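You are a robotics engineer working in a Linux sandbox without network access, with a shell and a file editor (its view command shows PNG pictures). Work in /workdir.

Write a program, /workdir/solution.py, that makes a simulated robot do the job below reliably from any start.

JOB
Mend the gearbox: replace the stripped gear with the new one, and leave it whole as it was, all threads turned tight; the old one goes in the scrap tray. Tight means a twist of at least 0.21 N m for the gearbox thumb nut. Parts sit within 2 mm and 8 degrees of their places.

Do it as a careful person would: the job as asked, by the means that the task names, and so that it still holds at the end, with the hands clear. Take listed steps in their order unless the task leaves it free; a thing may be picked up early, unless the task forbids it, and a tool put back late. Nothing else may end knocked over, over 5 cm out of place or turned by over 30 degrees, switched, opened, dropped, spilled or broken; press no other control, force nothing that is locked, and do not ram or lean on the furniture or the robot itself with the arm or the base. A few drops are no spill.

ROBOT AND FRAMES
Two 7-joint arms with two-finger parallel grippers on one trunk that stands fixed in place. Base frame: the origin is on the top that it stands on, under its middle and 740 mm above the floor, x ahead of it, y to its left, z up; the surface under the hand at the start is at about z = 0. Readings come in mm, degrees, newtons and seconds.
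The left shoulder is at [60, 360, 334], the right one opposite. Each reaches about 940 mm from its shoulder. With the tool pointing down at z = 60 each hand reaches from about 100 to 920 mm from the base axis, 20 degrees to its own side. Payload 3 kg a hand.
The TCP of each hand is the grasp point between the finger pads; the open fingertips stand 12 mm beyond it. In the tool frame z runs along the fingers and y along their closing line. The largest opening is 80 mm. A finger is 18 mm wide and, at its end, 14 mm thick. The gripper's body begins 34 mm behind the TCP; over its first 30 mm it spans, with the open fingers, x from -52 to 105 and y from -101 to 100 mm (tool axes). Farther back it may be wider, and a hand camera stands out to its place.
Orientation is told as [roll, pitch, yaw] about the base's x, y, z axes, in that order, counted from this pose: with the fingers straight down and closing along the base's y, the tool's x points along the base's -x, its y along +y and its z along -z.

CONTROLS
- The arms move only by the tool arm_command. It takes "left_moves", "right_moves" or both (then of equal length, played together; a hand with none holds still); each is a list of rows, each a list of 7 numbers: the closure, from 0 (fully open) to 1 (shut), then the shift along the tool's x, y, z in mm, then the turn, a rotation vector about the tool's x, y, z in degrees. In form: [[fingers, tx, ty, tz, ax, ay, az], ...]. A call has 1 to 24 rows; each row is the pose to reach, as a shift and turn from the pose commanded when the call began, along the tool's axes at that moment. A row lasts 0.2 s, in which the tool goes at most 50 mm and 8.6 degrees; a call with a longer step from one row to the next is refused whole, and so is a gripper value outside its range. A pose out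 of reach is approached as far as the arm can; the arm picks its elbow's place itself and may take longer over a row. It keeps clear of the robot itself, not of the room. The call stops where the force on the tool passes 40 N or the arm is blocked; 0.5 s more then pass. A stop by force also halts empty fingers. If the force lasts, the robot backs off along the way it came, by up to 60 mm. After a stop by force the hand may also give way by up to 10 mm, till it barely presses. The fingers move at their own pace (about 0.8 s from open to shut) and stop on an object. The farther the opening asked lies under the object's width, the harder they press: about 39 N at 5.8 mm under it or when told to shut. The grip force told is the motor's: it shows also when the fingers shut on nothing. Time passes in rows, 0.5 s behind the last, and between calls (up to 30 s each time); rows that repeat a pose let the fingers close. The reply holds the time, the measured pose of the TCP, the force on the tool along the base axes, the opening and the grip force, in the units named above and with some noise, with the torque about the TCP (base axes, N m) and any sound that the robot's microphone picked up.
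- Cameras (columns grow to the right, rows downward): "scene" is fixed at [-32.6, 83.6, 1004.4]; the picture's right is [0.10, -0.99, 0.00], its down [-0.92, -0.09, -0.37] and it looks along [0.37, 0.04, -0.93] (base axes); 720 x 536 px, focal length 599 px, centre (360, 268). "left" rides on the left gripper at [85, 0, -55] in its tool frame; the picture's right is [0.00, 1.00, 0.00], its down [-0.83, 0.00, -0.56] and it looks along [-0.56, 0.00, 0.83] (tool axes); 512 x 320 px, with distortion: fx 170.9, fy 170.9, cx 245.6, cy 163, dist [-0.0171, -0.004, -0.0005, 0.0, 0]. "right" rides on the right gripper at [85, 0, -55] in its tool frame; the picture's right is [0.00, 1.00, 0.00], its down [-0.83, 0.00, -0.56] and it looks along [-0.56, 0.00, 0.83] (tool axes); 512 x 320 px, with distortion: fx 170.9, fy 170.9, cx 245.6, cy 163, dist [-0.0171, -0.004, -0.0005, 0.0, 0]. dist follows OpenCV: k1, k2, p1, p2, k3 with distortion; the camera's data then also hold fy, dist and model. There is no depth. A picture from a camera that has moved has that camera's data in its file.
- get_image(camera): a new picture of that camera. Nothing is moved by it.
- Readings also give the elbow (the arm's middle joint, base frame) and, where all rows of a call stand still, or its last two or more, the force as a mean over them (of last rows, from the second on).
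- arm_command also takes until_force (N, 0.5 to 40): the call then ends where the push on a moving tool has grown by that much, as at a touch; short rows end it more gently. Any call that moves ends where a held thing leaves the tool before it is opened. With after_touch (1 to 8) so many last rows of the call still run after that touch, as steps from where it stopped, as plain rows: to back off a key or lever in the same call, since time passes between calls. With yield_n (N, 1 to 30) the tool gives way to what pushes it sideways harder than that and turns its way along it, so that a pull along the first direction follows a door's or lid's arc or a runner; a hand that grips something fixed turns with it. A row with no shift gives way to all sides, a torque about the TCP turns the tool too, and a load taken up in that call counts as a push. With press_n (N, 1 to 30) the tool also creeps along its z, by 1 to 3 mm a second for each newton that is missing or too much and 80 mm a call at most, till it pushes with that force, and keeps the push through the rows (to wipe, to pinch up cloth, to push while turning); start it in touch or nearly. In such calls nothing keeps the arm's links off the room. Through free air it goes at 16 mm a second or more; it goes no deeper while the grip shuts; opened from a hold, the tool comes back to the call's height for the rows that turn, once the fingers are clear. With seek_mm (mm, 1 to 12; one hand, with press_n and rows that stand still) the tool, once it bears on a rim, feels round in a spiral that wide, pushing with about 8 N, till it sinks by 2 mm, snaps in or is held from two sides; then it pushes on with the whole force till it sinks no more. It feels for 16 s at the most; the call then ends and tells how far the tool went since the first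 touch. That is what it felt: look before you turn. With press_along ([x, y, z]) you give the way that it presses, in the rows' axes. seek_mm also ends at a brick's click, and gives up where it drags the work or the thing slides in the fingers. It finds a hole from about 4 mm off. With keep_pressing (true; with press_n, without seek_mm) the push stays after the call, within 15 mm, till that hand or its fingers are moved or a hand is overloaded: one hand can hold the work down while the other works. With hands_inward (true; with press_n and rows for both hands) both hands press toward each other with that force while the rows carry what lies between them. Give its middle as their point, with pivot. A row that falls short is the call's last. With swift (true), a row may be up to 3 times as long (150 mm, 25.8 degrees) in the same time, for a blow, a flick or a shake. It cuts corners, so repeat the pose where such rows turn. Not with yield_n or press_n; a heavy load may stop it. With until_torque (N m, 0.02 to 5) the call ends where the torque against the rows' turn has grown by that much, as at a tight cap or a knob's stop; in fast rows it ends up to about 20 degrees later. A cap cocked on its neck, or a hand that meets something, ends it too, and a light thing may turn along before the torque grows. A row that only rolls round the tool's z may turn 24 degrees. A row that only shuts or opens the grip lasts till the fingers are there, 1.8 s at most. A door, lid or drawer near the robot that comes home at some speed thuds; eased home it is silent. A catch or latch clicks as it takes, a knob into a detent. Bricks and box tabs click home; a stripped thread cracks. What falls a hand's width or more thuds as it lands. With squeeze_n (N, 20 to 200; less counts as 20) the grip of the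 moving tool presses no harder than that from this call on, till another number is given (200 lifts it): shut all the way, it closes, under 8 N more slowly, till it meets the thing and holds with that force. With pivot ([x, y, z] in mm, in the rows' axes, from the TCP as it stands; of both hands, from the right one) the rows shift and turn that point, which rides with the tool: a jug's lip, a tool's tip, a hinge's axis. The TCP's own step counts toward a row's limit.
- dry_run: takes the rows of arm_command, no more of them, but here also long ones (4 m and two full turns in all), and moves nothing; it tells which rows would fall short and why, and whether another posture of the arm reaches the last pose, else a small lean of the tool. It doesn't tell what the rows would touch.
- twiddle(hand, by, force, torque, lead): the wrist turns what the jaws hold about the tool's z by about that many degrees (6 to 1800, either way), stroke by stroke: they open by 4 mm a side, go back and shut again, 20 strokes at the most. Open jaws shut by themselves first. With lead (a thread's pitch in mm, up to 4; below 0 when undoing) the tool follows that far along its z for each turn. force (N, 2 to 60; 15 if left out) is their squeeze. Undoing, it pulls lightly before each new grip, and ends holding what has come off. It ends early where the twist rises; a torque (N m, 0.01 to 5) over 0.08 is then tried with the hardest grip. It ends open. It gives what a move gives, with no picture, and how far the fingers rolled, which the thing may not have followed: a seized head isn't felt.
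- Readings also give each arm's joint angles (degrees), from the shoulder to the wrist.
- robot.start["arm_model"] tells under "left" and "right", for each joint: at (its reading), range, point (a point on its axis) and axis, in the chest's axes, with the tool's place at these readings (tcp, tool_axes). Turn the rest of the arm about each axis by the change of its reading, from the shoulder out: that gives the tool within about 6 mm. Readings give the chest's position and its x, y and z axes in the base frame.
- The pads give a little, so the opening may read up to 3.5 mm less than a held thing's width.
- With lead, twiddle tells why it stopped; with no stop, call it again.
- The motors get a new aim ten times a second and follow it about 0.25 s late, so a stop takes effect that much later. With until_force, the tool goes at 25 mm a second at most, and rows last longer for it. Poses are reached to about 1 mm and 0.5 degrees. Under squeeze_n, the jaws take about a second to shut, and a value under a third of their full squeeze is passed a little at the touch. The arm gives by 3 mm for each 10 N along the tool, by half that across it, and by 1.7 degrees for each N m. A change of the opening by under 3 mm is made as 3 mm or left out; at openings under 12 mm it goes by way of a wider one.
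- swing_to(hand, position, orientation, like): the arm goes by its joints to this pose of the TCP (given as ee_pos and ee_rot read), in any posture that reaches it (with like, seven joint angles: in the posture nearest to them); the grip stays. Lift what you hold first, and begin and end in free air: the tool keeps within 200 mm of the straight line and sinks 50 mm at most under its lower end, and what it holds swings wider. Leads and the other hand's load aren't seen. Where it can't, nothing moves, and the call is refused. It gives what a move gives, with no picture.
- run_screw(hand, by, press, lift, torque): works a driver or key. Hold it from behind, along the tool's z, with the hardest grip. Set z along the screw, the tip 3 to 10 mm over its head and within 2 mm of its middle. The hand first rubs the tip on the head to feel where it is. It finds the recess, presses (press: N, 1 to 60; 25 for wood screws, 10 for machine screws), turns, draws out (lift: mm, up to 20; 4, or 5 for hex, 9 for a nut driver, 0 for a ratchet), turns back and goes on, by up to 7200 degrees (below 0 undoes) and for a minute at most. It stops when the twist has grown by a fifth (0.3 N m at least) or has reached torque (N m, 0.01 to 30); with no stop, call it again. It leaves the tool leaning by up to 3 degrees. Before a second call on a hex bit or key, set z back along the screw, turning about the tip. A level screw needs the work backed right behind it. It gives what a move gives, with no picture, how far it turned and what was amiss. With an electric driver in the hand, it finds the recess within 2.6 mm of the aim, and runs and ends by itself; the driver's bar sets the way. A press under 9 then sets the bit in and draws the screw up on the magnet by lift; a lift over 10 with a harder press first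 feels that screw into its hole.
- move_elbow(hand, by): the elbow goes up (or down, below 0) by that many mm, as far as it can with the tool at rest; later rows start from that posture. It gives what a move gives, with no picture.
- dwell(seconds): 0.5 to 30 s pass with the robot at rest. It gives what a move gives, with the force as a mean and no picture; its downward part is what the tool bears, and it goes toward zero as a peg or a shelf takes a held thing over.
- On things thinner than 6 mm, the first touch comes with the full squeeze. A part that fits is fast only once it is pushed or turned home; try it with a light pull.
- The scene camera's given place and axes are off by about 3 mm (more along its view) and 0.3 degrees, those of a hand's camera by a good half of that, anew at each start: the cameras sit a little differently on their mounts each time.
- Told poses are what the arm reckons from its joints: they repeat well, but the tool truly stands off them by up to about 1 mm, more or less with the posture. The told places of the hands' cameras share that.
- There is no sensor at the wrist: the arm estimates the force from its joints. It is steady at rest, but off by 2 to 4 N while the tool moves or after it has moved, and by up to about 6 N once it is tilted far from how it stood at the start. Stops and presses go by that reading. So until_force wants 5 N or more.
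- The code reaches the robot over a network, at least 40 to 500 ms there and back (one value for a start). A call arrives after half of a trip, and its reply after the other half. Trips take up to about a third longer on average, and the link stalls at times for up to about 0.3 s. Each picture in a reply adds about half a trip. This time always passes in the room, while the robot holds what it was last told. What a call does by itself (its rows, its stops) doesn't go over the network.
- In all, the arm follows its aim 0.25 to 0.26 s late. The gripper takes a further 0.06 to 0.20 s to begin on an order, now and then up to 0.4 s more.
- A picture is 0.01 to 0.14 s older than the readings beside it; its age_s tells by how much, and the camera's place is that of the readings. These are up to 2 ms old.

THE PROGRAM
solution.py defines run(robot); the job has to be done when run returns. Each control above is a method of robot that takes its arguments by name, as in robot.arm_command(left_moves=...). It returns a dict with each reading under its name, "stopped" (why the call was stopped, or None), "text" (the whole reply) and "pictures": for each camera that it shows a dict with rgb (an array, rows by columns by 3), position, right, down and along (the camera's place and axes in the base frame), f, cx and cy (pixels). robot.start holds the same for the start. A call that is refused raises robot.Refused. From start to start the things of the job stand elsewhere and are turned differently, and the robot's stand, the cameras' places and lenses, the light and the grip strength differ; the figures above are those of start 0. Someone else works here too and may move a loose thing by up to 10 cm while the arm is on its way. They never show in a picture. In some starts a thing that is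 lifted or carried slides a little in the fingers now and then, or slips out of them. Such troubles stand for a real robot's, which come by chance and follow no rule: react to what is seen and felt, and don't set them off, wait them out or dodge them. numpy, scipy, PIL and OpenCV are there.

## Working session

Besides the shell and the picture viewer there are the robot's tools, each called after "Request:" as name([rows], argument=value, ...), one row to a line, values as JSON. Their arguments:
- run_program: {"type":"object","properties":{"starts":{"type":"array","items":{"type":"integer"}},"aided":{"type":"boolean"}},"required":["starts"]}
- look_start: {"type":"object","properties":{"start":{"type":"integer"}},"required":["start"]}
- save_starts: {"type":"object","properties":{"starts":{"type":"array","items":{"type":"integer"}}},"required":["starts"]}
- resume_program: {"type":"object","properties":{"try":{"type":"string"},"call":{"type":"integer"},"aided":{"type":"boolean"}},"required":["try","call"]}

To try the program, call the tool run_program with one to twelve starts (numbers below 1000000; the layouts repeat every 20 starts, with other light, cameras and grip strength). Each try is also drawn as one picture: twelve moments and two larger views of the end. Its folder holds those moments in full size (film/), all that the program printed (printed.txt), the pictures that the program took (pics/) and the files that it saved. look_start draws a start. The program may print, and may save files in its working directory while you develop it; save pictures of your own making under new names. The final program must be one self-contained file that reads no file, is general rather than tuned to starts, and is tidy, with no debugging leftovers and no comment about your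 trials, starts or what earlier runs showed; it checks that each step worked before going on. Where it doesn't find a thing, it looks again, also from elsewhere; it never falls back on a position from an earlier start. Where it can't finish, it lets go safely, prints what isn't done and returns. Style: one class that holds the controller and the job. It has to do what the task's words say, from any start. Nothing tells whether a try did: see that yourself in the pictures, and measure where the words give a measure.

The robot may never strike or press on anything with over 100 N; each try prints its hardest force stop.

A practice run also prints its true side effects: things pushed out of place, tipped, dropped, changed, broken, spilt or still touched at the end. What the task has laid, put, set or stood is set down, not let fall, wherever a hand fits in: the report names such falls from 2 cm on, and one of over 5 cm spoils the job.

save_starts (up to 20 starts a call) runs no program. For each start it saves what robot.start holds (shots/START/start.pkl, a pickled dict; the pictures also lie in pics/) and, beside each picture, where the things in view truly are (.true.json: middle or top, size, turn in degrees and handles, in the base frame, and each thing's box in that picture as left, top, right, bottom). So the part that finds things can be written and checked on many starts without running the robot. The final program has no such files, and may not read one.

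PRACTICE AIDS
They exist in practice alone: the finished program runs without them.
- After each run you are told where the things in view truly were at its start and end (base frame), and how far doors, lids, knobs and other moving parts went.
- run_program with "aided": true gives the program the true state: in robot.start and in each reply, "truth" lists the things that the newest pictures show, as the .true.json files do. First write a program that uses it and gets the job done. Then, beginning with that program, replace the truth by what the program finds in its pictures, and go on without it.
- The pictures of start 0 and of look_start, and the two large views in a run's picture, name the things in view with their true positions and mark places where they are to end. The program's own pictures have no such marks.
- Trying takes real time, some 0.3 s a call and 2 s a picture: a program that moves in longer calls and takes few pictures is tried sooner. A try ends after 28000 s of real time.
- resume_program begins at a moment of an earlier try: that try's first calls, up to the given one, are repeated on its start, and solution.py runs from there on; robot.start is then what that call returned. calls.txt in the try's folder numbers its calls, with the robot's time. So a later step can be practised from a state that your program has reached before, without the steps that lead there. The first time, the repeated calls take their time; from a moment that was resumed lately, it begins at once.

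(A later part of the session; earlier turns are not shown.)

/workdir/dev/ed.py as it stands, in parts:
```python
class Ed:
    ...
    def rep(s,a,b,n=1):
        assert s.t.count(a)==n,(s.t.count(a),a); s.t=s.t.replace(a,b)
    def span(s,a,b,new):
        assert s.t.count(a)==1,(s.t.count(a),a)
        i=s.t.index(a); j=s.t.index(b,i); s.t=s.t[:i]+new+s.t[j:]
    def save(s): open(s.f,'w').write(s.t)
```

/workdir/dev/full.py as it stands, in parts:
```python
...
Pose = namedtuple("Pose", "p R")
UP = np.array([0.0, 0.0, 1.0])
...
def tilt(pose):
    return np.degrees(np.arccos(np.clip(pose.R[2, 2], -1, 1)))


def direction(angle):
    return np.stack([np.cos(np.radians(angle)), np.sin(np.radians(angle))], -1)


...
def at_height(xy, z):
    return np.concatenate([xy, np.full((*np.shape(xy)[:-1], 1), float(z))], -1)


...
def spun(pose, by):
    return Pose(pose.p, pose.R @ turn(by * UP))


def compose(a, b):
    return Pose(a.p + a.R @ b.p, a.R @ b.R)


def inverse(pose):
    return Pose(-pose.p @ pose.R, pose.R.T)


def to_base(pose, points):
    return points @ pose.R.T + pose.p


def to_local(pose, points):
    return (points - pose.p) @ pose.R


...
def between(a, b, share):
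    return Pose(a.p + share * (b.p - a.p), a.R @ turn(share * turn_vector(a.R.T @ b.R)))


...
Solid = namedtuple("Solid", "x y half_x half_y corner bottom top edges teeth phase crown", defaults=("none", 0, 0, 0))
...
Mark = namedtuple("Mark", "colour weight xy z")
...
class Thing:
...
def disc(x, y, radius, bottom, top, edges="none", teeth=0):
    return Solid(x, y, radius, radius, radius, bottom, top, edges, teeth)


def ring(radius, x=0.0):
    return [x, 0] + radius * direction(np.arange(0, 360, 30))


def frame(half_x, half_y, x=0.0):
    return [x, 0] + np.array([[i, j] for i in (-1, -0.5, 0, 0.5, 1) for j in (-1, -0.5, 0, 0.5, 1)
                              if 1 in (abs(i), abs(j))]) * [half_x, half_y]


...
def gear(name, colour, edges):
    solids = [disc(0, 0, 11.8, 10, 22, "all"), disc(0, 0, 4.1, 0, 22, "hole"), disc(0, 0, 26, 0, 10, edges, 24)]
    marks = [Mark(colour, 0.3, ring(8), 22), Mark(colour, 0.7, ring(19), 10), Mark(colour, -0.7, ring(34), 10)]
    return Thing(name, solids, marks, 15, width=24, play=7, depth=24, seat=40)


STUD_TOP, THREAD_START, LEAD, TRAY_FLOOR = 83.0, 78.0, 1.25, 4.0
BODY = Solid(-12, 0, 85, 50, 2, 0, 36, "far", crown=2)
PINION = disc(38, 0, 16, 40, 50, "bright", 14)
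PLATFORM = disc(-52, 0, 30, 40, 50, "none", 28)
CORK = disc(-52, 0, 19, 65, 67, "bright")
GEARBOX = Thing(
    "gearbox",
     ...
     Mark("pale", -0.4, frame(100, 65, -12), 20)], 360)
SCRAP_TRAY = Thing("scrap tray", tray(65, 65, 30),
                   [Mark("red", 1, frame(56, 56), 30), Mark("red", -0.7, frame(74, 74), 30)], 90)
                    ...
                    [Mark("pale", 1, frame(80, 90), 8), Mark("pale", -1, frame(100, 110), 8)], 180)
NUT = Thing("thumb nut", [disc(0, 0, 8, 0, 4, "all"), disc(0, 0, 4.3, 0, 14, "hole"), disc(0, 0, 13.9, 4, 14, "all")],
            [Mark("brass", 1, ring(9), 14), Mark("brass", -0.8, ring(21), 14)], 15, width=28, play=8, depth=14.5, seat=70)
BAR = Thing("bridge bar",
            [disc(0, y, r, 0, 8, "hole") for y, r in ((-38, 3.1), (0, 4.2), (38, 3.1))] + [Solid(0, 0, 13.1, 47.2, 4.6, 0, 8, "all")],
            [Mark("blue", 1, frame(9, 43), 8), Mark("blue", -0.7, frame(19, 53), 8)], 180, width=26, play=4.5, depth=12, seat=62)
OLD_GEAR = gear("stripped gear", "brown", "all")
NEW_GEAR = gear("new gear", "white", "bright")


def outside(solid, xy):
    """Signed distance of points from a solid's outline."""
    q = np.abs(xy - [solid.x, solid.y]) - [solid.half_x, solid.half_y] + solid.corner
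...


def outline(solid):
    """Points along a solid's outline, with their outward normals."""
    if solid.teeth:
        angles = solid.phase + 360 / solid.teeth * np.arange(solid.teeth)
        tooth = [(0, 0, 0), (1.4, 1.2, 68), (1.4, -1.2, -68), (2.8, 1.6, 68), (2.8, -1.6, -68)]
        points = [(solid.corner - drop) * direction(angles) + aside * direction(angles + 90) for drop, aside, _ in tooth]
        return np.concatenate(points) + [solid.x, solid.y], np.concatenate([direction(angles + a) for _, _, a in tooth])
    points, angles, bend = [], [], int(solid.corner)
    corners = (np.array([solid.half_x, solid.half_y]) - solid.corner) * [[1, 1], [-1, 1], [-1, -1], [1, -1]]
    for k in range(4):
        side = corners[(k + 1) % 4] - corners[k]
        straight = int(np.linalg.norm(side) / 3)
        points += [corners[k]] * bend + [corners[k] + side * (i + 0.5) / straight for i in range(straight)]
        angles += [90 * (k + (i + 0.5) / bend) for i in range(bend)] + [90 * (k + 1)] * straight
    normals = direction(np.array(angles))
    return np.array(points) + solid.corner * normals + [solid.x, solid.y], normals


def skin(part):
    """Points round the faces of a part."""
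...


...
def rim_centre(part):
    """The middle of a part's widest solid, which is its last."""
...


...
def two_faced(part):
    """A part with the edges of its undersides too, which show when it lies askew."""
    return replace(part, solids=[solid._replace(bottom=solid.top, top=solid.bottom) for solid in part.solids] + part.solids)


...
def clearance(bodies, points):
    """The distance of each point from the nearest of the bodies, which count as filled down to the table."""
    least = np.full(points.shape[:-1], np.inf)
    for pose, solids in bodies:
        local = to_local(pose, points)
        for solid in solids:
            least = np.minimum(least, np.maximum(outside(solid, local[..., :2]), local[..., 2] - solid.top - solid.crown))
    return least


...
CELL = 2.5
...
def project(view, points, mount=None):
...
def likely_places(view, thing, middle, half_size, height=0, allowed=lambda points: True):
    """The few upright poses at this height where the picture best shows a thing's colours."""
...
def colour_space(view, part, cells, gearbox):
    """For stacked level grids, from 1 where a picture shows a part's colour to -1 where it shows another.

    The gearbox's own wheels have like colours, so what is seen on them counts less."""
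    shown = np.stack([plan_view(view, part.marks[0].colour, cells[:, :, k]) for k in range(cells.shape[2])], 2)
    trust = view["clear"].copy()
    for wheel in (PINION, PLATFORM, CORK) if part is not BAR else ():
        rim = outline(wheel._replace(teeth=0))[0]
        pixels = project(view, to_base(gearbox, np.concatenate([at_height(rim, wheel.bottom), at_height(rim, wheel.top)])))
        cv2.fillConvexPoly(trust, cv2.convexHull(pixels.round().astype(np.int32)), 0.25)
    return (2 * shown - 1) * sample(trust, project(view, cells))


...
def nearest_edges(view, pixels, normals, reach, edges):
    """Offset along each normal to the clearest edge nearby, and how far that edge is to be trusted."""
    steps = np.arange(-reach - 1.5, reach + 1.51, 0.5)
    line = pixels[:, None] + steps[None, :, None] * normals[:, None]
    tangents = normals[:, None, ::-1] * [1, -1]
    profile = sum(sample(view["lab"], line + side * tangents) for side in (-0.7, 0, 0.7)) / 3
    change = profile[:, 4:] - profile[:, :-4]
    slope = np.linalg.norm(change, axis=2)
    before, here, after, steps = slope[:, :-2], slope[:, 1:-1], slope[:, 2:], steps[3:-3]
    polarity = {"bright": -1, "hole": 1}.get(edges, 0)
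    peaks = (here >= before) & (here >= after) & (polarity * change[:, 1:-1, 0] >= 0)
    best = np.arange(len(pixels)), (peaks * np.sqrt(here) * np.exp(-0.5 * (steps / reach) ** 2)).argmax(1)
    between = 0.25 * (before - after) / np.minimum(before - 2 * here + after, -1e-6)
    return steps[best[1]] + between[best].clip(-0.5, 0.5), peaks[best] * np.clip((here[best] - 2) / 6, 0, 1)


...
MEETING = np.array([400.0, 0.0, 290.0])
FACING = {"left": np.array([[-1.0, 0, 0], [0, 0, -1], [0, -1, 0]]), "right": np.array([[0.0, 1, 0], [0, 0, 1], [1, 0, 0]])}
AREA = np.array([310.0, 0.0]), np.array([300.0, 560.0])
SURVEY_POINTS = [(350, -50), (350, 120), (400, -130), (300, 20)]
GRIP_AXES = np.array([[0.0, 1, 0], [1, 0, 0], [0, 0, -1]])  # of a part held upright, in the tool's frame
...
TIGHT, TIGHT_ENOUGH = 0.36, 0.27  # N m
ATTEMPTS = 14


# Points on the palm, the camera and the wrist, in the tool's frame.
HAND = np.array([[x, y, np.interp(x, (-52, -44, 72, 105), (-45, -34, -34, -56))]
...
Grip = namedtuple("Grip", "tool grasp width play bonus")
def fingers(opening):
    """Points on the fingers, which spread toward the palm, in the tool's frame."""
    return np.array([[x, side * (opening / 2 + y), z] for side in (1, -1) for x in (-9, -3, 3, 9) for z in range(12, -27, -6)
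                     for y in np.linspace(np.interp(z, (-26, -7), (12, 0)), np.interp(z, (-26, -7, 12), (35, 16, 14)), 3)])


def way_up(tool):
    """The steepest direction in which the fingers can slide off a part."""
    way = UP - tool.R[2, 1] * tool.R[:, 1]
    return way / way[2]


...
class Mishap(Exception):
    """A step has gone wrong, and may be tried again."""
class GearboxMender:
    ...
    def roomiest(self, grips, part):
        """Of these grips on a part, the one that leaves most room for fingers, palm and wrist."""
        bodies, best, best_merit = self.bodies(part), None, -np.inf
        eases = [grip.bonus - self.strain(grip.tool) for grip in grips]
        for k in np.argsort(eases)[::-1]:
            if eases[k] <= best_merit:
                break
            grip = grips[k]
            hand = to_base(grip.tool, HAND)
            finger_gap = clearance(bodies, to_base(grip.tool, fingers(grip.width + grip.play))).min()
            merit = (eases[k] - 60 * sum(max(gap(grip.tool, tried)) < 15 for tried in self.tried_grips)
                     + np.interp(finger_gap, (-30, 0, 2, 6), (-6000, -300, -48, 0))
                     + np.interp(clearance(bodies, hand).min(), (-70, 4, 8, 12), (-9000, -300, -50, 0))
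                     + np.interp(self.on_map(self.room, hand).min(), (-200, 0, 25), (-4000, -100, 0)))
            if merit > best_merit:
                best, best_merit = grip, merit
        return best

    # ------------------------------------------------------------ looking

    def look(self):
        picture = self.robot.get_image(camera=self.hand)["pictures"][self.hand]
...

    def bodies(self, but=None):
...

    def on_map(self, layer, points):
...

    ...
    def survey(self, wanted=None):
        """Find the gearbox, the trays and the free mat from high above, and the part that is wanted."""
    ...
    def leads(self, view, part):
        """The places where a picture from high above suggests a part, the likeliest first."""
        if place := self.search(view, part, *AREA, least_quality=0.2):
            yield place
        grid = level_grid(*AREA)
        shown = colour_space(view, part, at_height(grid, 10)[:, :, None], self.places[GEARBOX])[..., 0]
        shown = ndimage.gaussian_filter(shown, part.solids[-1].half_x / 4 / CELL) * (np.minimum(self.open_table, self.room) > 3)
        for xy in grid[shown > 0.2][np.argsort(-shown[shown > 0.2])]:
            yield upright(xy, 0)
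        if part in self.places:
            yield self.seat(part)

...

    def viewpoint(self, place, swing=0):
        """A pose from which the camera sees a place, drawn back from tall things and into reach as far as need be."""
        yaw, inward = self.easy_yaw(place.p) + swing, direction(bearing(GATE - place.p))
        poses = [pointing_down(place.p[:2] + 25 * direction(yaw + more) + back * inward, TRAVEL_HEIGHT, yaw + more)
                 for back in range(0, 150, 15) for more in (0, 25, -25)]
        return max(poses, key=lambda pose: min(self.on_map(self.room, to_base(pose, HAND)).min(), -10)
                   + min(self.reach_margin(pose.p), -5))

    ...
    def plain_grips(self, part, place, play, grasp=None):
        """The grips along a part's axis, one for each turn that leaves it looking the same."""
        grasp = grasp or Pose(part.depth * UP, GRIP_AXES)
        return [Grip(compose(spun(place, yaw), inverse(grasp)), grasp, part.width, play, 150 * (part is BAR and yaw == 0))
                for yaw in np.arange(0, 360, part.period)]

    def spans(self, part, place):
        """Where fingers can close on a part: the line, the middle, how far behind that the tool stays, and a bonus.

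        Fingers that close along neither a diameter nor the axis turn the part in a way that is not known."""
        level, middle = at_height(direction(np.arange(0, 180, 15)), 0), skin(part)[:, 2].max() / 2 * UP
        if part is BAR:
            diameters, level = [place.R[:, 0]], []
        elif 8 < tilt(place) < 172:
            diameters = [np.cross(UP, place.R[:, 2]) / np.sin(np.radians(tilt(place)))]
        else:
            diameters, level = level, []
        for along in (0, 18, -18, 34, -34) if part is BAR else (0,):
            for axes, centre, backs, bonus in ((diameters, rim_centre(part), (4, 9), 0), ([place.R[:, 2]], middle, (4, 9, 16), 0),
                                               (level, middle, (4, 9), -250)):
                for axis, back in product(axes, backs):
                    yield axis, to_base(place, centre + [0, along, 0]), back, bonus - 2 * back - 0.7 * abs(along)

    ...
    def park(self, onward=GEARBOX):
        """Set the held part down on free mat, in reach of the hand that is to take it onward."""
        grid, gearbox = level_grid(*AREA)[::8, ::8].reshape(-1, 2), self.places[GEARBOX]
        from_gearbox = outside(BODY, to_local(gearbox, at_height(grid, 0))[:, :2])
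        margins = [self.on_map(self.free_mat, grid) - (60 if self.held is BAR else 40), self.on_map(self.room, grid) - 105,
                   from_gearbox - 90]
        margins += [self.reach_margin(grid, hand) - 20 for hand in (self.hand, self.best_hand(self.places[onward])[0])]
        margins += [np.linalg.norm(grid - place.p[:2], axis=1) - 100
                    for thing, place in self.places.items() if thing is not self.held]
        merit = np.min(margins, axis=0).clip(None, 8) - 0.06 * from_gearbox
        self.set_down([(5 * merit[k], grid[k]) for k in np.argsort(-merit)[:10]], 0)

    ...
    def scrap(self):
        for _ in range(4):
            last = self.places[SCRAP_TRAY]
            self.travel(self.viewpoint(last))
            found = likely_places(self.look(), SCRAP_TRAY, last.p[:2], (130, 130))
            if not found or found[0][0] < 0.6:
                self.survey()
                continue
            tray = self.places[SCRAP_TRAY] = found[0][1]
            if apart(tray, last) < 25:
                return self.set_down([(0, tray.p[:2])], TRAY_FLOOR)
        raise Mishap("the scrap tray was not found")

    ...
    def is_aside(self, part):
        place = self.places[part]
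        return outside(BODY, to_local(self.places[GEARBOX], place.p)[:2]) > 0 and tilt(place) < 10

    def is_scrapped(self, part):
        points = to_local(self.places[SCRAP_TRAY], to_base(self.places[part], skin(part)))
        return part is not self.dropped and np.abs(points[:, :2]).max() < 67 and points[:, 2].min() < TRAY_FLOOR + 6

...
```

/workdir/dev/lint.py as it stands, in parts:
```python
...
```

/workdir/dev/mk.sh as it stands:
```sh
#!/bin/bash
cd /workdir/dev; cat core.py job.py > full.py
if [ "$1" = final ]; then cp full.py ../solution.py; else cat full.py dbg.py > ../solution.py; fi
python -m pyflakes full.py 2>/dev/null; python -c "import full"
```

```bash
cd /workdir/dev; cp core.py core_v26.py; cp job.py job_v26.py; cat > e32.py <<'EOF'
from ed import Ed
e=Ed('core.py')
e.span('GEARBOX = Thing(','SCRAP_TRAY = Thing(','''POSTS = [disc(0, y, radius, 36, top) for y in (38, -38) for radius, top in ((6, 62), (3, 73))]
GEARBOX = Thing(
    "gearbox",
    [BODY, PINION, PLATFORM, CORK, disc(-52, 0, 21, 60, 66), disc(-52, 0, 3, 66, 74), disc(0, 0, 4, 36, STUD_TOP),
     *POSTS],
    [Mark("warm", 0.35, ring(14, -52), 67), Mark("warm", 0.2, ring(9, 38), 50), Mark("warm", -0.2, ring(27, -52), 55),
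     Mark("dark", 0.45, frame(79, 44, -12), 36), Mark("mat", -0.3, frame(79, 44, -12), 36),
     Mark("pale", -0.4, frame(100, 65, -12), 20)], 360)
''')
e.span('NUT = Thing(','OLD_GEAR = gear(','''NUT = Thing("thumb nut",
            [disc(0, 0, 8, 0, 4, "all"), disc(0, 0, 4.3, 0, 14, "hole"), disc(0, 0, 13.9, 4, 14, "all")],
            [Mark("brass", 1, ring(9), 14), Mark("brass", -0.8, ring(21), 14)],
            15, width=28, play=8, depth=14.5, seat=70)
BAR = Thing("bridge bar",
            [disc(0, -38, 3.1, 0, 8, "hole"), disc(0, 0, 4.2, 0, 8, "hole"), disc(0, 38, 3.1, 0, 8, "hole"),
             Solid(0, 0, 13.1, 47.2, 4.6, 0, 8, "all")],
            [Mark("blue", 1, frame(9, 43), 8), Mark("blue", -0.7, frame(19, 53), 8)],
            180, width=26, play=4.5, depth=12, seat=62)
''')
e.rep('''        points = [(solid.corner - drop) * direction(angles) + aside * direction(angles + 90) for drop, aside, _ in tooth]
        return np.concatenate(points) + [solid.x, solid.y], np.concatenate([direction(angles + a) for _, _, a in tooth])
''','''        outward, across = direction(angles), direction(angles + 90)
        points = np.concatenate([(solid.corner - drop) * outward + aside * across for drop, aside, _ in tooth])
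        return points + [solid.x, solid.y], np.concatenate([direction(angles + slant) for _, _, slant in tooth])
''')
e.rep('''    return replace(part, solids=[solid._replace(bottom=solid.top, top=solid.bottom) for solid in part.solids] + part.solids)
''','''    undersides = [solid._replace(bottom=solid.top, top=solid.bottom) for solid in part.solids]
    return replace(part, solids=undersides + part.solids)
''')
e.rep('''            least = np.minimum(least, np.maximum(outside(solid, local[..., :2]), local[..., 2] - solid.top - solid.crown))
''','''            above = local[..., 2] - solid.top - solid.crown
            least = np.minimum(least, np.maximum(outside(solid, local[..., :2]), above))
''')
e.rep('''        pixels = project(view, to_base(gearbox, np.concatenate([at_height(rim, wheel.bottom), at_height(rim, wheel.top)])))
''','''        rims = np.concatenate([at_height(rim, wheel.bottom), at_height(rim, wheel.top)])
        pixels = project(view, to_base(gearbox, rims))
''')
e.rep("        between = 0.25 *","        fraction = 0.25 *") if False else None
e.rep("    between = 0.25 * (before - after)","    fraction = 0.25 * (before - after)")
e.rep("steps[best[1]] + between[best].clip","steps[best[1]] + fraction[best].clip")
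e.save()

e=Ed('job.py')
e.rep('''FACING = {"left": np.array([[-1.0, 0, 0], [0, 0, -1], [0, -1, 0]]), "right": np.array([[0.0, 1, 0], [0, 0, 1], [1, 0, 0]])}
''','''FACING = {"left": np.array([[-1.0, 0, 0], [0, 0, -1], [0, -1, 0]]),
          "right": np.array([[0.0, 1, 0], [0, 0, 1], [1, 0, 0]])}
''')
e.rep('''ATTEMPTS = 14


# Points on the palm''','''ATTEMPTS = 14

# Points on the palm''')
e.span('''    return np.array([[x, side * (opening / 2 + y), z] for side in (1, -1)''','''

def way_up''','''    depths = np.arange(12, -27, -6)
    inner, outer = np.interp(depths, (-26, -7), (12, 0)), np.interp(depths, (-26, -7, 12), (35, 16, 14))
    return np.array([[x, side * (opening / 2 + y), z] for side, x in product((1, -1), (-9, -3, 3, 9))
                     for z, *faces in zip(depths, inner, outer) for y in np.linspace(*faces, 3)])
''')
e.rep('''        shown = ndimage.gaussian_filter(shown, part.solids[-1].half_x / 4 / CELL) * (np.minimum(self.open_table, self.room) > 3)
''','''        shown = ndimage.gaussian_filter(shown, part.solids[-1].half_x / 4 / CELL)
        shown *= np.minimum(self.open_table, self.room) > 3
''')
e.rep('''        """The grips along a part's axis, one for each turn that leaves it looking the same."""
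        grasp = grasp or Pose(part.depth * UP, GRIP_AXES)
        return [Grip(compose(spun(place, yaw), inverse(grasp)), grasp, part.width, play, 150 * (part is BAR and yaw == 0))
                for yaw in np.arange(0, 360, part.period)]
''','''        """The grips along a part's axis, one for each turn that leaves it looking the same.

        The bar is best kept the way round that it was."""
        grasp = grasp or Pose(part.depth * UP, GRIP_AXES)
        return [Grip(compose(spun(place, yaw), inverse(grasp)), grasp, part.width, play,
                     150 * (part is BAR and yaw == 0)) for yaw in np.arange(0, 360, part.period)]
''')
e.rep('''        for along in (0, 18, -18, 34, -34) if part is BAR else (0,):
            for axes, centre, backs, bonus in ((diameters, rim_centre(part), (4, 9), 0), ([place.R[:, 2]], middle, (4, 9, 16), 0),
                                               (level, middle, (4, 9), -250)):
''','''        kinds = [(diameters, rim_centre(part), (4, 9), 0), ([place.R[:, 2]], middle, (4, 9, 16), 0),
                 (level, middle, (4, 9), -250)]
        for along in (0, 18, -18, 34, -34) if part is BAR else (0,):
            for axes, centre, backs, bonus in kinds:
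''')
e.rep('''        margins = [self.on_map(self.free_mat, grid) - (60 if self.held is BAR else 40), self.on_map(self.room, grid) - 105,
                   from_gearbox - 90]
''','''        margins = [self.on_map(self.free_mat, grid) - (60 if self.held is BAR else 40),
                   self.on_map(self.room, grid) - 105, from_gearbox - 90]
''')
e.rep('''                best, best_merit = grip, merit
        return best

    # ------------------------------------------------------------ looking''','''                best, best_merit = grip, merit
        if best is None:
            raise Mishap(f"the {part.name} offers no grip")
        return best

    # ------------------------------------------------------------ looking''')
e.rep('''    def viewpoint(self, place, swing=0):''','''    def search_tray(self, view):
        """Where a picture shows the scrap tray round its last place; None if nowhere."""
        found = likely_places(view, SCRAP_TRAY, self.places[SCRAP_TRAY].p[:2], (130, 130))
        return found[0][1] if found and found[0][0] >= 0.6 else None

    def viewpoint(self, place, swing=0):''')
e.rep('''            found = likely_places(self.look(), SCRAP_TRAY, last.p[:2], (130, 130))
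            if not found or found[0][0] < 0.6:
                self.survey()
                continue
            tray = self.places[SCRAP_TRAY] = found[0][1]
''','''            if not (tray := self.search_tray(self.look())):
                self.survey()
                continue
            self.places[SCRAP_TRAY] = tray
''')
e.rep('''        return outside(BODY, to_local(self.places[GEARBOX], place.p)[:2]) > 0 and tilt(place) < 10
''','''        return tilt(place) < 10 and clearance(self.bodies(part), to_base(place, skin(part))).min() > 4
''')
e.rep('''        points = to_local(self.places[SCRAP_TRAY], to_base(self.places[part], skin(part)))
''','''        tray = self.search_tray(self.views[0]) or self.places[SCRAP_TRAY]
        points = to_local(tray, to_base(self.places[part], skin(part)))
''')
e.save()
EOF
cat ed.py; python e32.py && ./mk.sh && python lint.py; python - <<'EOF'
import sys; sys.path.insert(0,'/workdir/dev')
import importlib.util, numpy as np
src=open('/workdir/dev/core_v26.py').read()+open('/workdir/dev/job_v26.py').read()
old={'__name__':'old'}; import types; m=types.ModuleType('old'); sys.modules['old']=m; exec(src,m.__dict__)
import full
print(np.allclose(m.fingers(30),full.fingers(30)), m.GEARBOX.solids==full.GEARBOX.solids, m.BAR.solids==full.BAR.solids, m.NUT.solids==full.NUT.solids, np.allclose(m.outline(m.PINION),full.outline(full.PINION)))
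EOF
```

```text
class Ed:
    def __init__(s,f): s.f=f; s.t=open(f).read()
    def rep(s,a,b,n=1):
        assert s.t.count(a)==n,(s.t.count(a),a); s.t=s.t.replace(a,b)
    def span(s,a,b,new):
        assert s.t.count(a)==1,(s.t.count(a),a)
        i=s.t.index(a); j=s.t.index(b,i); s.t=s.t[:i]+new+s.t[j:]
    def save(s): open(s.f,'w').write(s.t)
unused local likely_places score
unused local likely_places score
unused def __init__
1374 lines
True True True True True
```

```bash
cd /workdir; ls; ls runs | tail -5; wc -l solution.py dev/core.py dev/job.py; python dev/lint.py
```

```text
dev
pics
runs
shots
solution.py
start0
028_start62
029_start1
029_start11
029_start3
029_start4
  1438 solution.py
   540 dev/core.py
   833 dev/job.py
  2811 totalTraceback (most recent call last):
  File "/workdir/dev/lint.py", line 2, in <module>
    src=open('full.py').read(); tree=ast.parse(src)
        ~~~~^^^^^^^^^^^
FileNotFoundError: [Errno 2] No such file or directory: 'full.py'
```

```bash
cd /workdir; cat dev/core.py
```

```text
"""Mends the gearbox: its stripped gear goes in the scrap tray, the new one takes its place.

Things are found by colour in the hand cameras' pictures and then measured by laying the edges of
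their known shapes on the edges seen. Lengths are in mm and angles in degrees.
"""
from collections import namedtuple
from dataclasses import dataclass, replace
from functools import partial
from itertools import product

import cv2
import numpy as np
from scipy import ndimage
from scipy.spatial.transform import Rotation


# ---------------------------------------------------------------- geometry

Pose = namedtuple("Pose", "p R")
UP = np.array([0.0, 0.0, 1.0])
TOOL_DOWN = np.diag([-1.0, 1.0, -1.0])


def turn(vector):
    return Rotation.from_rotvec(vector, degrees=True).as_matrix()


def turn_vector(R):
    return Rotation.from_matrix(R).as_rotvec(degrees=True)


def heading(R):
    return np.degrees(np.arctan2(R[1, 0] - R[0, 1], R[0, 0] + R[1, 1]))


def bearing(vector):
    return np.degrees(np.arctan2(vector[1], vector[0]))


def tilt(pose):
    return np.degrees(np.arccos(np.clip(pose.R[2, 2], -1, 1)))


def direction(angle):
    return np.stack([np.cos(np.radians(angle)), np.sin(np.radians(angle))], -1)


def wrap(angle, period=360.0):
    return (angle + period / 2) % period - period / 2


def at_height(xy, z):
    return np.concatenate([xy, np.full((*np.shape(xy)[:-1], 1), float(z))], -1)


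def upright(xy, z, yaw=0.0):
    return Pose(at_height(xy, z), turn(yaw * UP))


def pointing_down(xy, z, yaw=0.0, lean=(0, 0)):
    """A tool pose; lean is its roll and its pitch, which raises the camera's side."""
    return Pose(at_height(xy, z), Rotation.from_euler("ZXY", [yaw, *lean], degrees=True).as_matrix() @ TOOL_DOWN)


def raised(pose, by):
    return Pose(pose.p + by * UP, pose.R)


def backed(pose, by):
    return Pose(pose.p - by * pose.R[:, 2], pose.R)


def spun(pose, by):
    return Pose(pose.p, pose.R @ turn(by * UP))


def compose(a, b):
    return Pose(a.p + a.R @ b.p, a.R @ b.R)


def inverse(pose):
    return Pose(-pose.p @ pose.R, pose.R.T)


def to_base(pose, points):
    return points @ pose.R.T + pose.p


def to_local(pose, points):
    return (points - pose.p) @ pose.R


def apart(a, b):
    return np.linalg.norm(a.p[:2] - b.p[:2])


def gap(a, b):
    """The distance and the angle between two poses."""
    return np.linalg.norm(b.p - a.p), np.linalg.norm(turn_vector(a.R.T @ b.R))


def between(a, b, share):
    return Pose(a.p + share * (b.p - a.p), a.R @ turn(share * turn_vector(a.R.T @ b.R)))


def away_from(centre, xy, radius):
    return centre + (xy - centre) * max(radius / np.linalg.norm(xy - centre), 1)


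# ---------------------------------------------------------------- the things of the job

# An upright block with rounded corners. edges names what is traced of its top face: "none", "all",
# "far" (where no side shows), "bright" (lighter than its surround) or "hole" (darker).
# The face itself lies higher than these edges by crown.
Solid = namedtuple("Solid", "x y half_x half_y corner bottom top edges teeth phase crown", defaults=("none", 0, 0, 0))
# Points at one height that show a colour (weight above 0) or must not show it (below 0).
Mark = namedtuple("Mark", "colour weight xy z")


@dataclass(frozen=True, eq=False)
class Thing:
    name: str
    solids: list
    marks: list
    period: float       # the turn that leaves it looking the same
    width: float = 0    # between the fingers
    play: float = 0     # by which they open beyond that on the gearbox
    depth: float = 0    # of its foot under the grasp point
    seat: float = 0     # height of its foot in the whole gearbox


def disc(x, y, radius, bottom, top, edges="none", teeth=0):
    return Solid(x, y, radius, radius, radius, bottom, top, edges, teeth)


def ring(radius, x=0.0):
    return [x, 0] + radius * direction(np.arange(0, 360, 30))


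def frame(half_x, half_y, x=0.0):
    return [x, 0] + np.array([[i, j] for i in (-1, -0.5, 0, 0.5, 1) for j in (-1, -0.5, 0, 0.5, 1)
                              if 1 in (abs(i), abs(j))]) * [half_x, half_y]


def tray(half_x, half_y, top):
    return ([Solid(0, 0, half_x, half_y, 0, 0, 1, crown=TRAY_FLOOR - 1)]
            + [Solid(side * (half_x - 2), 0, 2, half_y, 0, 0, top) for side in (1, -1)]
            + [Solid(0, side * (half_y - 2), half_x, 2, 0, 0, top) for side in (1, -1)])


def gear(name, colour, edges):
    solids = [disc(0, 0, 11.8, 10, 22, "all"), disc(0, 0, 4.1, 0, 22, "hole"), disc(0, 0, 26, 0, 10, edges, 24)]
    marks = [Mark(colour, 0.3, ring(8), 22), Mark(colour, 0.7, ring(19), 10), Mark(colour, -0.7, ring(34), 10)]
    return Thing(name, solids, marks, 15, width=24, play=7, depth=24, seat=40)


STUD_TOP, THREAD_START, LEAD, TRAY_FLOOR = 83.0, 78.0, 1.25, 4.0
BODY = Solid(-12, 0, 85, 50, 2, 0, 36, "far", crown=2)
PINION = disc(38, 0, 16, 40, 50, "bright", 14)
PLATFORM = disc(-52, 0, 30, 40, 50, "none", 28)
CORK = disc(-52, 0, 19, 65, 67, "bright")
POSTS = [disc(0, y, radius, 36, top) for y in (38, -38) for radius, top in ((6, 62), (3, 73))]
GEARBOX = Thing(
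    "gearbox",
    [BODY, PINION, PLATFORM, CORK, disc(-52, 0, 21, 60, 66), disc(-52, 0, 3, 66, 74), disc(0, 0, 4, 36, STUD_TOP),
     *POSTS],
    [Mark("warm", 0.35, ring(14, -52), 67), Mark("warm", 0.2, ring(9, 38), 50), Mark("warm", -0.2, ring(27, -52), 55),
     Mark("dark", 0.45, frame(79, 44, -12), 36), Mark("mat", -0.3, frame(79, 44, -12), 36),
     Mark("pale", -0.4, frame(100, 65, -12), 20)], 360)
SCRAP_TRAY = Thing("scrap tray", tray(65, 65, 30),
                   [Mark("red", 1, frame(56, 56), 30), Mark("red", -0.7, frame(74, 74), 30)], 90)
SPARES_TRAY = Thing("spares tray", tray(90, 100, 12),
                    [Mark("pale", 1, frame(80, 90), 8), Mark("pale", -1, frame(100, 110), 8)], 180)
NUT = Thing("thumb nut",
            [disc(0, 0, 8, 0, 4, "all"), disc(0, 0, 4.3, 0, 14, "hole"), disc(0, 0, 13.9, 4, 14, "all")],
            [Mark("brass", 1, ring(9), 14), Mark("brass", -0.8, ring(21), 14)],
            15, width=28, play=8, depth=14.5, seat=70)
BAR = Thing("bridge bar",
            [disc(0, -38, 3.1, 0, 8, "hole"), disc(0, 0, 4.2, 0, 8, "hole"), disc(0, 38, 3.1, 0, 8, "hole"),
             Solid(0, 0, 13.1, 47.2, 4.6, 0, 8, "all")],
            [Mark("blue", 1, frame(9, 43), 8), Mark("blue", -0.7, frame(19, 53), 8)],
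            180, width=26, play=4.5, depth=12, seat=62)
OLD_GEAR = gear("stripped gear", "brown", "all")
NEW_GEAR = gear("new gear", "white", "bright")


def outside(solid, xy):
    """Signed distance of points from a solid's outline."""
    q = np.abs(xy - [solid.x, solid.y]) - [solid.half_x, solid.half_y] + solid.corner
    return np.linalg.norm(np.maximum(q, 0), axis=-1) + np.minimum(q.max(-1), 0) - solid.corner


def outline(solid):
    """Points along a solid's outline, with their outward normals."""
    if solid.teeth:
        angles = solid.phase + 360 / solid.teeth * np.arange(solid.teeth)
        tooth = [(0, 0, 0), (1.4, 1.2, 68), (1.4, -1.2, -68), (2.8, 1.6, 68), (2.8, -1.6, -68)]
        outward, across = direction(angles), direction(angles + 90)
        points = np.concatenate([(solid.corner - drop) * outward + aside * across for drop, aside, _ in tooth])
        return points + [solid.x, solid.y], np.concatenate([direction(angles + slant) for _, _, slant in tooth])
    points, angles, bend = [], [], int(solid.corner)
    corners = (np.array([solid.half_x, solid.half_y]) - solid.corner) * [[1, 1], [-1, 1], [-1, -1], [1, -1]]
    for k in range(4):
        side = corners[(k + 1) % 4] - corners[k]
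        straight = int(np.linalg.norm(side) / 3)
        points += [corners[k]] * bend + [corners[k] + side * (i + 0.5) / straight for i in range(straight)]
        angles += [90 * (k + (i + 0.5) / bend) for i in range(bend)] + [90 * (k + 1)] * straight
    normals = direction(np.array(angles))
    return np.array(points) + solid.corner * normals + [solid.x, solid.y], normals


def skin(part):
    """Points round the faces of a part."""
    return np.concatenate([at_height(outline(solid._replace(teeth=0))[0][::2], z)
                           for solid in part.solids if solid.edges != "hole" for z in (solid.bottom, solid.top)])


def facets(part, count=250):
    """Points scattered evenly over a part, with their outward normals."""
    def distance(points):
        xy, z = points[..., :2], points[..., 2]
        solids = [np.maximum(outside(solid, xy), np.maximum(solid.bottom - z, z - solid.top))
                  for solid in part.solids if solid.edges != "hole"]
        return np.max([np.min(solids, 0)] + [-outside(solid, xy) for solid in part.solids if solid.edges == "hole"], 0)

    points = np.random.default_rng(0).uniform(skin(part).min(0) - 1, skin(part).max(0) + 1, (40 * count, 3))
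    points = points[np.abs(distance(points) + 0.7) < 0.4][:count]
    return points, distance(points[:, None] + np.eye(3) / 2) - distance(points[:, None] - np.eye(3) / 2)


def rim_centre(part):
    """The middle of a part's widest solid, which is its last."""
    return (part.solids[-1].bottom + part.solids[-1].top) / 2 * UP


def turned_over(part, place):
    """The pose that leaves a part's rim where it is, the other way up."""
    return compose(place, Pose(2 * rim_centre(part), turn([0, 180, 0])))


def lowest(part, place):
    return to_base(place, skin(part))[:, 2].min()


def two_faced(part):
    """A part with the edges of its undersides too, which show when it lies askew."""
    undersides = [solid._replace(bottom=solid.top, top=solid.bottom) for solid in part.solids]
    return replace(part, solids=undersides + part.solids)


def hidden(bodies, points, eye, margin=1.5):
    """Which points are covered, as seen from eye, by any of the bodies (pairs of a pose and solids)."""
    covered = np.zeros(points.shape[:-1], bool)
    for pose, solids in bodies:
        local, source = to_local(pose, points), to_local(pose, eye)
        rise = source[2] - local[..., 2] + 1e-6
        for solid in solids:
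            if solid.edges != "hole":
                z = np.linspace(solid.bottom, solid.top, 7).reshape(-1, *[1] * rise.ndim)
                share = (z - local[..., 2]) / rise
                crossing = local[..., :2] + (source - local)[..., :2] * share[..., None]
                covered |= ((share * np.abs(rise) > 0.5) & (share < 1) & (outside(solid, crossing) < margin)).any(0)
    return covered


def clearance(bodies, points):
    """The distance of each point from the nearest of the bodies, which count as filled down to the table."""
    least = np.full(points.shape[:-1], np.inf)
    for pose, solids in bodies:
        local = to_local(pose, points)
        for solid in solids:
            above = local[..., 2] - solid.top - solid.crown
            least = np.minimum(least, np.maximum(outside(solid, local[..., :2]), above))
    return least


# ---------------------------------------------------------------- pictures

FINGER = [(13, -1, 16), (-7, -1, 19), (-26, 10, 38)]  # along the tool's z: inner and outer face
MAT_RGB = np.array([0.36, 0.50, 0.47])
CELL = 2.5


def camera(view, mount=None):
    """Place and axes (rows: right, down, along) of a picture's camera, corrected by its mounting error."""
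    mount = view["mount"] if mount is None else mount
    return view["position"] + mount[:3] @ view["axes"], turn(mount[3:]).T @ view["axes"]


def project(view, points, mount=None):
    place, axes = camera(view, mount)
    local = (points - place) @ axes.T
    x, y = np.moveaxis(np.clip(local[..., :2] / np.maximum(local[..., 2:], 1.0), -2.2, 2.2), -1, 0)
    k1, k2, p1, p2, k3 = view.get("dist", np.zeros(5))
    r2 = np.minimum(x * x + y * y, 4.5)
    radial = 1 + r2 * (k1 + r2 * (k2 + r2 * k3))
    u = x * radial + 2 * p1 * x * y + p2 * (r2 + 2 * x * x)
    v = y * radial + p1 * (r2 + 2 * y * y) + 2 * p2 * x * y
    return np.stack([view["f"] * u + view["cx"], view.get("fy", view["f"]) * v + view["cy"]], -1)


def sample(image, pixels):
    """Interpolated values of an image at an array of pixel positions; zero outside it."""
    if image.ndim == 3:
        return np.stack([sample(image[..., c], pixels) for c in range(image.shape[2])], -1)
    return ndimage.map_coordinates(image, [pixels[..., 1], pixels[..., 0]], order=1)


def camera_axes(picture):
    u, _, vt = np.linalg.svd(np.array([picture["right"], picture["down"], picture["along"]], float))
    return u @ vt


def make_view(picture, tcp, rig, mount, opening):
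    """A hand camera's picture, tied to the tool, with its colours sorted and the hand itself masked."""
    view = dict(picture, axes=camera_axes(picture), mount=mount)
    tool = view["tool"] = Pose(tcp, view["axes"].T @ rig.R)
    view["position"] = to_base(tool, rig.p)
    rgb = cv2.GaussianBlur(view["rgb"].astype(np.float32) / 255, (0, 0), 0.6)
    view["lab"] = cv2.cvtColor(rgb, cv2.COLOR_RGB2Lab)

    clear = view["clear"] = np.zeros(rgb.shape[:2], np.float32)
    clear[5:int(project(view, to_base(tool, -22 * UP))[1]), 5:-5] = 1
    for side in (1, -1):
        for section in zip(FINGER, FINGER[1:]):
            corners = [[x, side * (opening / 2 + y), z] for x in (-11, 11) for z, *faces in section for y in faces]
            pixels = project(view, to_base(tool, np.array(corners))).round().astype(np.int32)
            cv2.fillConvexPoly(clear, cv2.convexHull(pixels), 0)

    hue, vivid, _ = cv2.split(cv2.cvtColor(rgb, cv2.COLOR_RGB2HSV))
    teal = (hue > 135) & (hue < 200) & (vivid > 0.12) & (clear > 0)
    if teal.sum() > 2000:
        rgb = (rgb * MAT_RGB / np.median(rgb[teal], axis=0)).astype(np.float32)
    hue, vivid, light = cv2.split(cv2.cvtColor(rgb, cv2.COLOR_RGB2HSV))
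    colours = dict(
        mat=(hue > 135) & (hue < 198) & (vivid > 0.13), blue=(hue > 203) & (hue < 245) & (vivid > 0.3),
        red=((hue < 13) | (hue > 345)) & (vivid > 0.5), brown=(hue > 13) & (hue < 31) & (vivid > 0.5),
        brass=(hue > 33) & (hue < 100) & (vivid > 0.42), warm=(hue > 20) & (hue < 65) & (vivid > 0.4),
        pale=(hue > 15) & (hue < 70) & (vivid < 0.42) & (light > 0.35), dark=(vivid < 0.3) & (light < 0.48),
        white=rgb.min(2).clip(0, 1))
    view.update({name: shown * clear for name, shown in colours.items()})
    return view


def plan_view(view, colour, points):
    """How much each point of a level grid shows a colour; white counts as such against its surround."""
    plan = sample(view[colour], project(view, points))
    if colour == "white":
        surround = cv2.medianBlur((plan * 255).astype(np.uint8), int(90 / CELL) | 1) / 255
        plan = np.clip((plan / np.maximum(surround, 0.3) - 1.05) / 0.12, 0, 1)
    return plan


def level_grid(middle, half_size):
    steps = [np.arange(-int(half / CELL), int(half / CELL) + 1) * CELL for half in half_size]
    return middle + np.stack(np.meshgrid(*steps, indexing="ij"), -1)


def distance_from(region):
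    """Each grid point's distance from a region, below zero inside it."""
    return CELL * (ndimage.distance_transform_edt(~region) - ndimage.distance_transform_edt(region))


def likely_places(view, thing, middle, half_size, height=0, allowed=lambda points: True):
    """The few upright poses at this height where the picture best shows a thing's colours."""
    pad = int(max(np.linalg.norm(mark.xy, axis=1).max() for mark in thing.marks) / CELL) + 1
    grid = level_grid(middle, np.add(half_size, pad * CELL))
    plans = [plan_view(view, mark.colour, at_height(grid, height + mark.z)) for mark in thing.marks]
    grid = grid[pad:-pad, pad:-pad]
    rows, columns = grid.shape[:2]
    yaws = np.arange(0, thing.period, 5 if thing.period > 15 else 15)
    scores = np.zeros((len(yaws), rows, columns), np.float32)
    for score, yaw in zip(scores, yaws):
        for plan, mark in zip(plans, thing.marks):
            cells = np.round(mark.xy @ turn(yaw * UP)[:2, :2].T / CELL).astype(int) + pad
            score += mark.weight / len(cells) * sum(plan[i:i + rows, j:j + columns] for i, j in cells)
    scores = ndimage.gaussian_filter(scores, (0.6, 0.8, 0.8), mode=("wrap", "nearest", "nearest"))
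    best, places = scores.max(0) * allowed(at_height(grid, height)), []
    while len(places) < 4 and best.max() > 0.42:
        i, j = np.unravel_index(best.argmax(), best.shape)
        places.append((best[i, j], upright(grid[i, j], height, yaws[scores[:, i, j].argmax()])))
        best[np.linalg.norm(grid - grid[i, j], axis=2) < 25] = 0
    return places


def lying_flat(view, part, middle, half_size):
    """The likely poses of a part that lies flat on the table or in a tray, either way up."""
    overhang = skin(part)[:, 2].max() - 2 * rim_centre(part)[2]
    return ([pose for _, pose in likely_places(view, part, middle, half_size, 2)]
            + [turned_over(part, pose) for _, pose in likely_places(view, part, middle, half_size, 2 + overhang)])


def colour_space(view, part, cells, gearbox):
    """For stacked level grids, from 1 where a picture shows a part's colour to -1 where it shows another.

    The gearbox's own wheels have like colours, so what is seen on them counts less."""
    shown = np.stack([plan_view(view, part.marks[0].colour, cells[:, :, k]) for k in range(cells.shape[2])], 2)
    trust = view["clear"].copy()
    for wheel in (PINION, PLATFORM, CORK) if part is not BAR else ():
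        rim = outline(wheel._replace(teeth=0))[0]
        rims = np.concatenate([at_height(rim, wheel.bottom), at_height(rim, wheel.top)])
        pixels = project(view, to_base(gearbox, rims))
        cv2.fillConvexPoly(trust, cv2.convexHull(pixels.round().astype(np.int32)), 0.25)
    return (2 * shown - 1) * sample(trust, project(view, cells))


def coverage(views, part, cells, spaces):
    """A function of rim centres and turns: how much of its own colour less others the part covers in the pictures."""
    points, normals = facets(part)
    spokes = points - rim_centre(part)

    def rate(p, R):
        index = np.moveaxis(p[:, None] + spokes @ R.transpose(0, 2, 1) - cells[0, 0, 0], -1, 0) / CELL
        total = 0
        for view, space in zip(views, spaces):
            sight = camera(view)[0] - p
            facing = np.einsum("pi,pij->pj", sight / np.linalg.norm(sight, axis=1, keepdims=True), R) @ normals.T
            total += (facing.clip(0) * ndimage.map_coordinates(space, index, order=1, cval=-1)).mean(1)
        return 4 * total / len(views)

    return rate


def climb(rate, starts, count=300):
    """The best poses that are reached by random steps uphill from some of these points."""
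    random = np.random.default_rng(0)
    p, R = random.choice(starts, count), turn(random.normal(0, 180, (count, 3)))
    scores = rate(p, R)
    for size in np.linspace(1, 0.1, 80):
        new_p, new_R = p + random.normal(0, 5 * size, (count, 3)), turn(random.normal(0, 20 * size, (count, 3))) @ R
        new_scores = rate(new_p, new_R)
        better = new_scores > scores
        p[better], R[better], scores[better] = new_p[better], new_R[better], new_scores[better]
    poses = []
    while len(poses) < 10 and scores.max() > 0:
        k = scores.argmax()
        poses.append(Pose(p[k], R[k]))
        scores[(np.linalg.norm(p - p[k], axis=1) < 12) & (R[:, :, 2] @ R[k, :, 2] > 0.85)] = 0
    return poses


def traced(view, solid, pose, bodies, mount):
    """The edge points of a solid that a picture should show, and their tangents, in the thing's frame."""
    eye = camera(view, mount)[0]
    source = to_local(pose, eye)
    xy, normals = outline(solid)
    steepness = (source[2] - solid.top + 1e-6) / (solid.top - solid.bottom)
    side_shown = ((source[:2] - xy) * normals).sum(1) / abs(steepness)
    if steepness > 0:
        keep = {"far": side_shown < 0, "all": (side_shown < 0.3) | (side_shown > 2.5)}.get(solid.edges, True)
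    else:
        keep = (side_shown > 2.5) & (solid.edges != "hole") & (solid.teeth == 0)
    points, beside = at_height(xy, solid.top), at_height(xy + 1.6 * normals * (steepness < 0), solid.top)
    keep = keep & (sample(view["clear"], project(view, to_base(pose, points), mount)) > 0.9)
    keep &= ~hidden(bodies, to_base(pose, beside), eye)
    return points[keep], np.cross(np.copysign(UP, source[2] - solid.top), at_height(normals, 0))[keep]


def nearest_edges(view, pixels, normals, reach, edges):
    """Offset along each normal to the clearest edge nearby, and how far that edge is to be trusted."""
    steps = np.arange(-reach - 1.5, reach + 1.51, 0.5)
    line = pixels[:, None] + steps[None, :, None] * normals[:, None]
    tangents = normals[:, None, ::-1] * [1, -1]
    profile = sum(sample(view["lab"], line + side * tangents) for side in (-0.7, 0, 0.7)) / 3
    change = profile[:, 4:] - profile[:, :-4]
    slope = np.linalg.norm(change, axis=2)
    before, here, after, steps = slope[:, :-2], slope[:, 1:-1], slope[:, 2:], steps[3:-3]
    polarity = {"bright": -1, "hole": 1}.get(edges, 0)
    peaks = (here >= before) & (here >= after) & (polarity * change[:, 1:-1, 0] >= 0)
    best = np.arange(len(pixels)), (peaks * np.sqrt(here) * np.exp(-0.5 * (steps / reach) ** 2)).argmax(1)
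    fraction = 0.25 * (before - after) / np.minimum(before - 2 * here + after, -1e-6)
    return steps[best[1]] + fraction[best].clip(-0.5, 0.5), peaks[best] * np.clip((here[best] - 2) / 6, 0, 1)


def tooth_phase(views, solid, pose, bodies, mount=None):
    """The angle at which a gear's teeth stand in its thing's frame."""
    angles = np.arange(12 * solid.teeth) * 30 / solid.teeth
    circle = to_base(pose, at_height([solid.x, solid.y] + (solid.corner - 2.2) * direction(angles), solid.top))
    total = 0j
    for view in views:
        pixels = project(view, circle, mount)
        seen = (sample(view["clear"], pixels) > 0.9) & ~hidden(bodies, circle, camera(view, mount)[0])
        light = sample(view["lab"][..., 0], pixels)
        ripple = (light - ndimage.uniform_filter1d(light, 12, mode="wrap")) * seen
        total += ripple @ np.exp(1j * np.radians(angles) * solid.teeth)
    return np.degrees(np.angle(total)) / solid.teeth


Fit = namedtuple("Fit", "pose quality mount")


def fit(views, thing, guess, slack, others=(), mount_slack=(0,) * 6):
    """Move a thing's pose (and the camera's mounting error) until its edges lie on those in the pictures.

    slack is how far the guess may be off along and about the thing's own axes; others are the bodies
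    that may cover it. The quality is the share of its edge points that were found in place."""
    spread = np.concatenate([slack, mount_slack]).clip(1e-4)
    solids, x = list(thing.solids), np.zeros(12)

    def state(x):
        return compose(guess, Pose(x[:3], turn(x[3:6]))), views[0]["mount"] + x[6:]

    for stage, reach in enumerate((6, 4, 3, 2, 1.5, 1.5)):
        pose, mount = state(x)
        nudged = [state(x + 0.01 * nudge) for nudge in np.eye(12)]
        bodies, found = [(pose, solids), *others], []
        for i, solid in enumerate(solids):
            if solid.edges == "none":
                continue
            if solid.teeth and stage < 3:
                solid = disc(solid.x, solid.y, solid.corner - 1.5, solid.bottom, solid.top, solid.edges)
            elif solid.teeth and stage == 3:
                solid = solids[i] = solid._replace(phase=tooth_phase(views, solid, pose, bodies, mount))
            for view in views:
                points, tangents = traced(view, solid, pose, bodies, mount)
                pixels = project(view, to_base(pose, points), mount)
                along = project(view, to_base(pose, points + 0.1 * tangents), mount) - pixels
                normals = along[:, ::-1] * [-1, 1] / np.linalg.norm(along, axis=1, keepdims=True).clip(1e-9)
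                slopes = [((project(view, to_base(p, points), m) - pixels) * normals).sum(1) / 0.01 for p, m in nudged]
                found.append(np.column_stack([*nearest_edges(view, pixels, normals, reach, solid.edges), *slopes]))
        found = np.concatenate(found)
        offsets, trust, slopes, step = found[:, 0], found[:, 1], found[:, 2:], np.zeros(12)
        for scale in reach * np.array([1, 0.7, 0.5, 0.4, 0.3, 0.3]):
            weight = trust / (1 + ((offsets - slopes @ step) / scale) ** 2) ** 2
            step = np.linalg.solve(slopes.T @ (weight[:, None] * slopes) + np.diag(spread ** -2.0),
                                   slopes.T @ (weight * offsets) - x / spread ** 2)
        x = x + step
    pose, mount = state(x)
    if solids[-1].teeth:
        pose = spun(pose, solids[-1].phase)
    in_place = (np.abs(offsets - slopes @ step) < 0.8) & (trust > 0.1)
    return Fit(pose, in_place.sum() / max(len(offsets), 30 * len(views)), mount)


def best_fit(fits):
    """The best of a series of fits, which is cut short at a plainly good one."""
    best = next(fits)
    while best.quality < 0.8 and (other := next(fits, None)):
        best = other if other.quality > best.quality + 0.03 else best
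    return best
```

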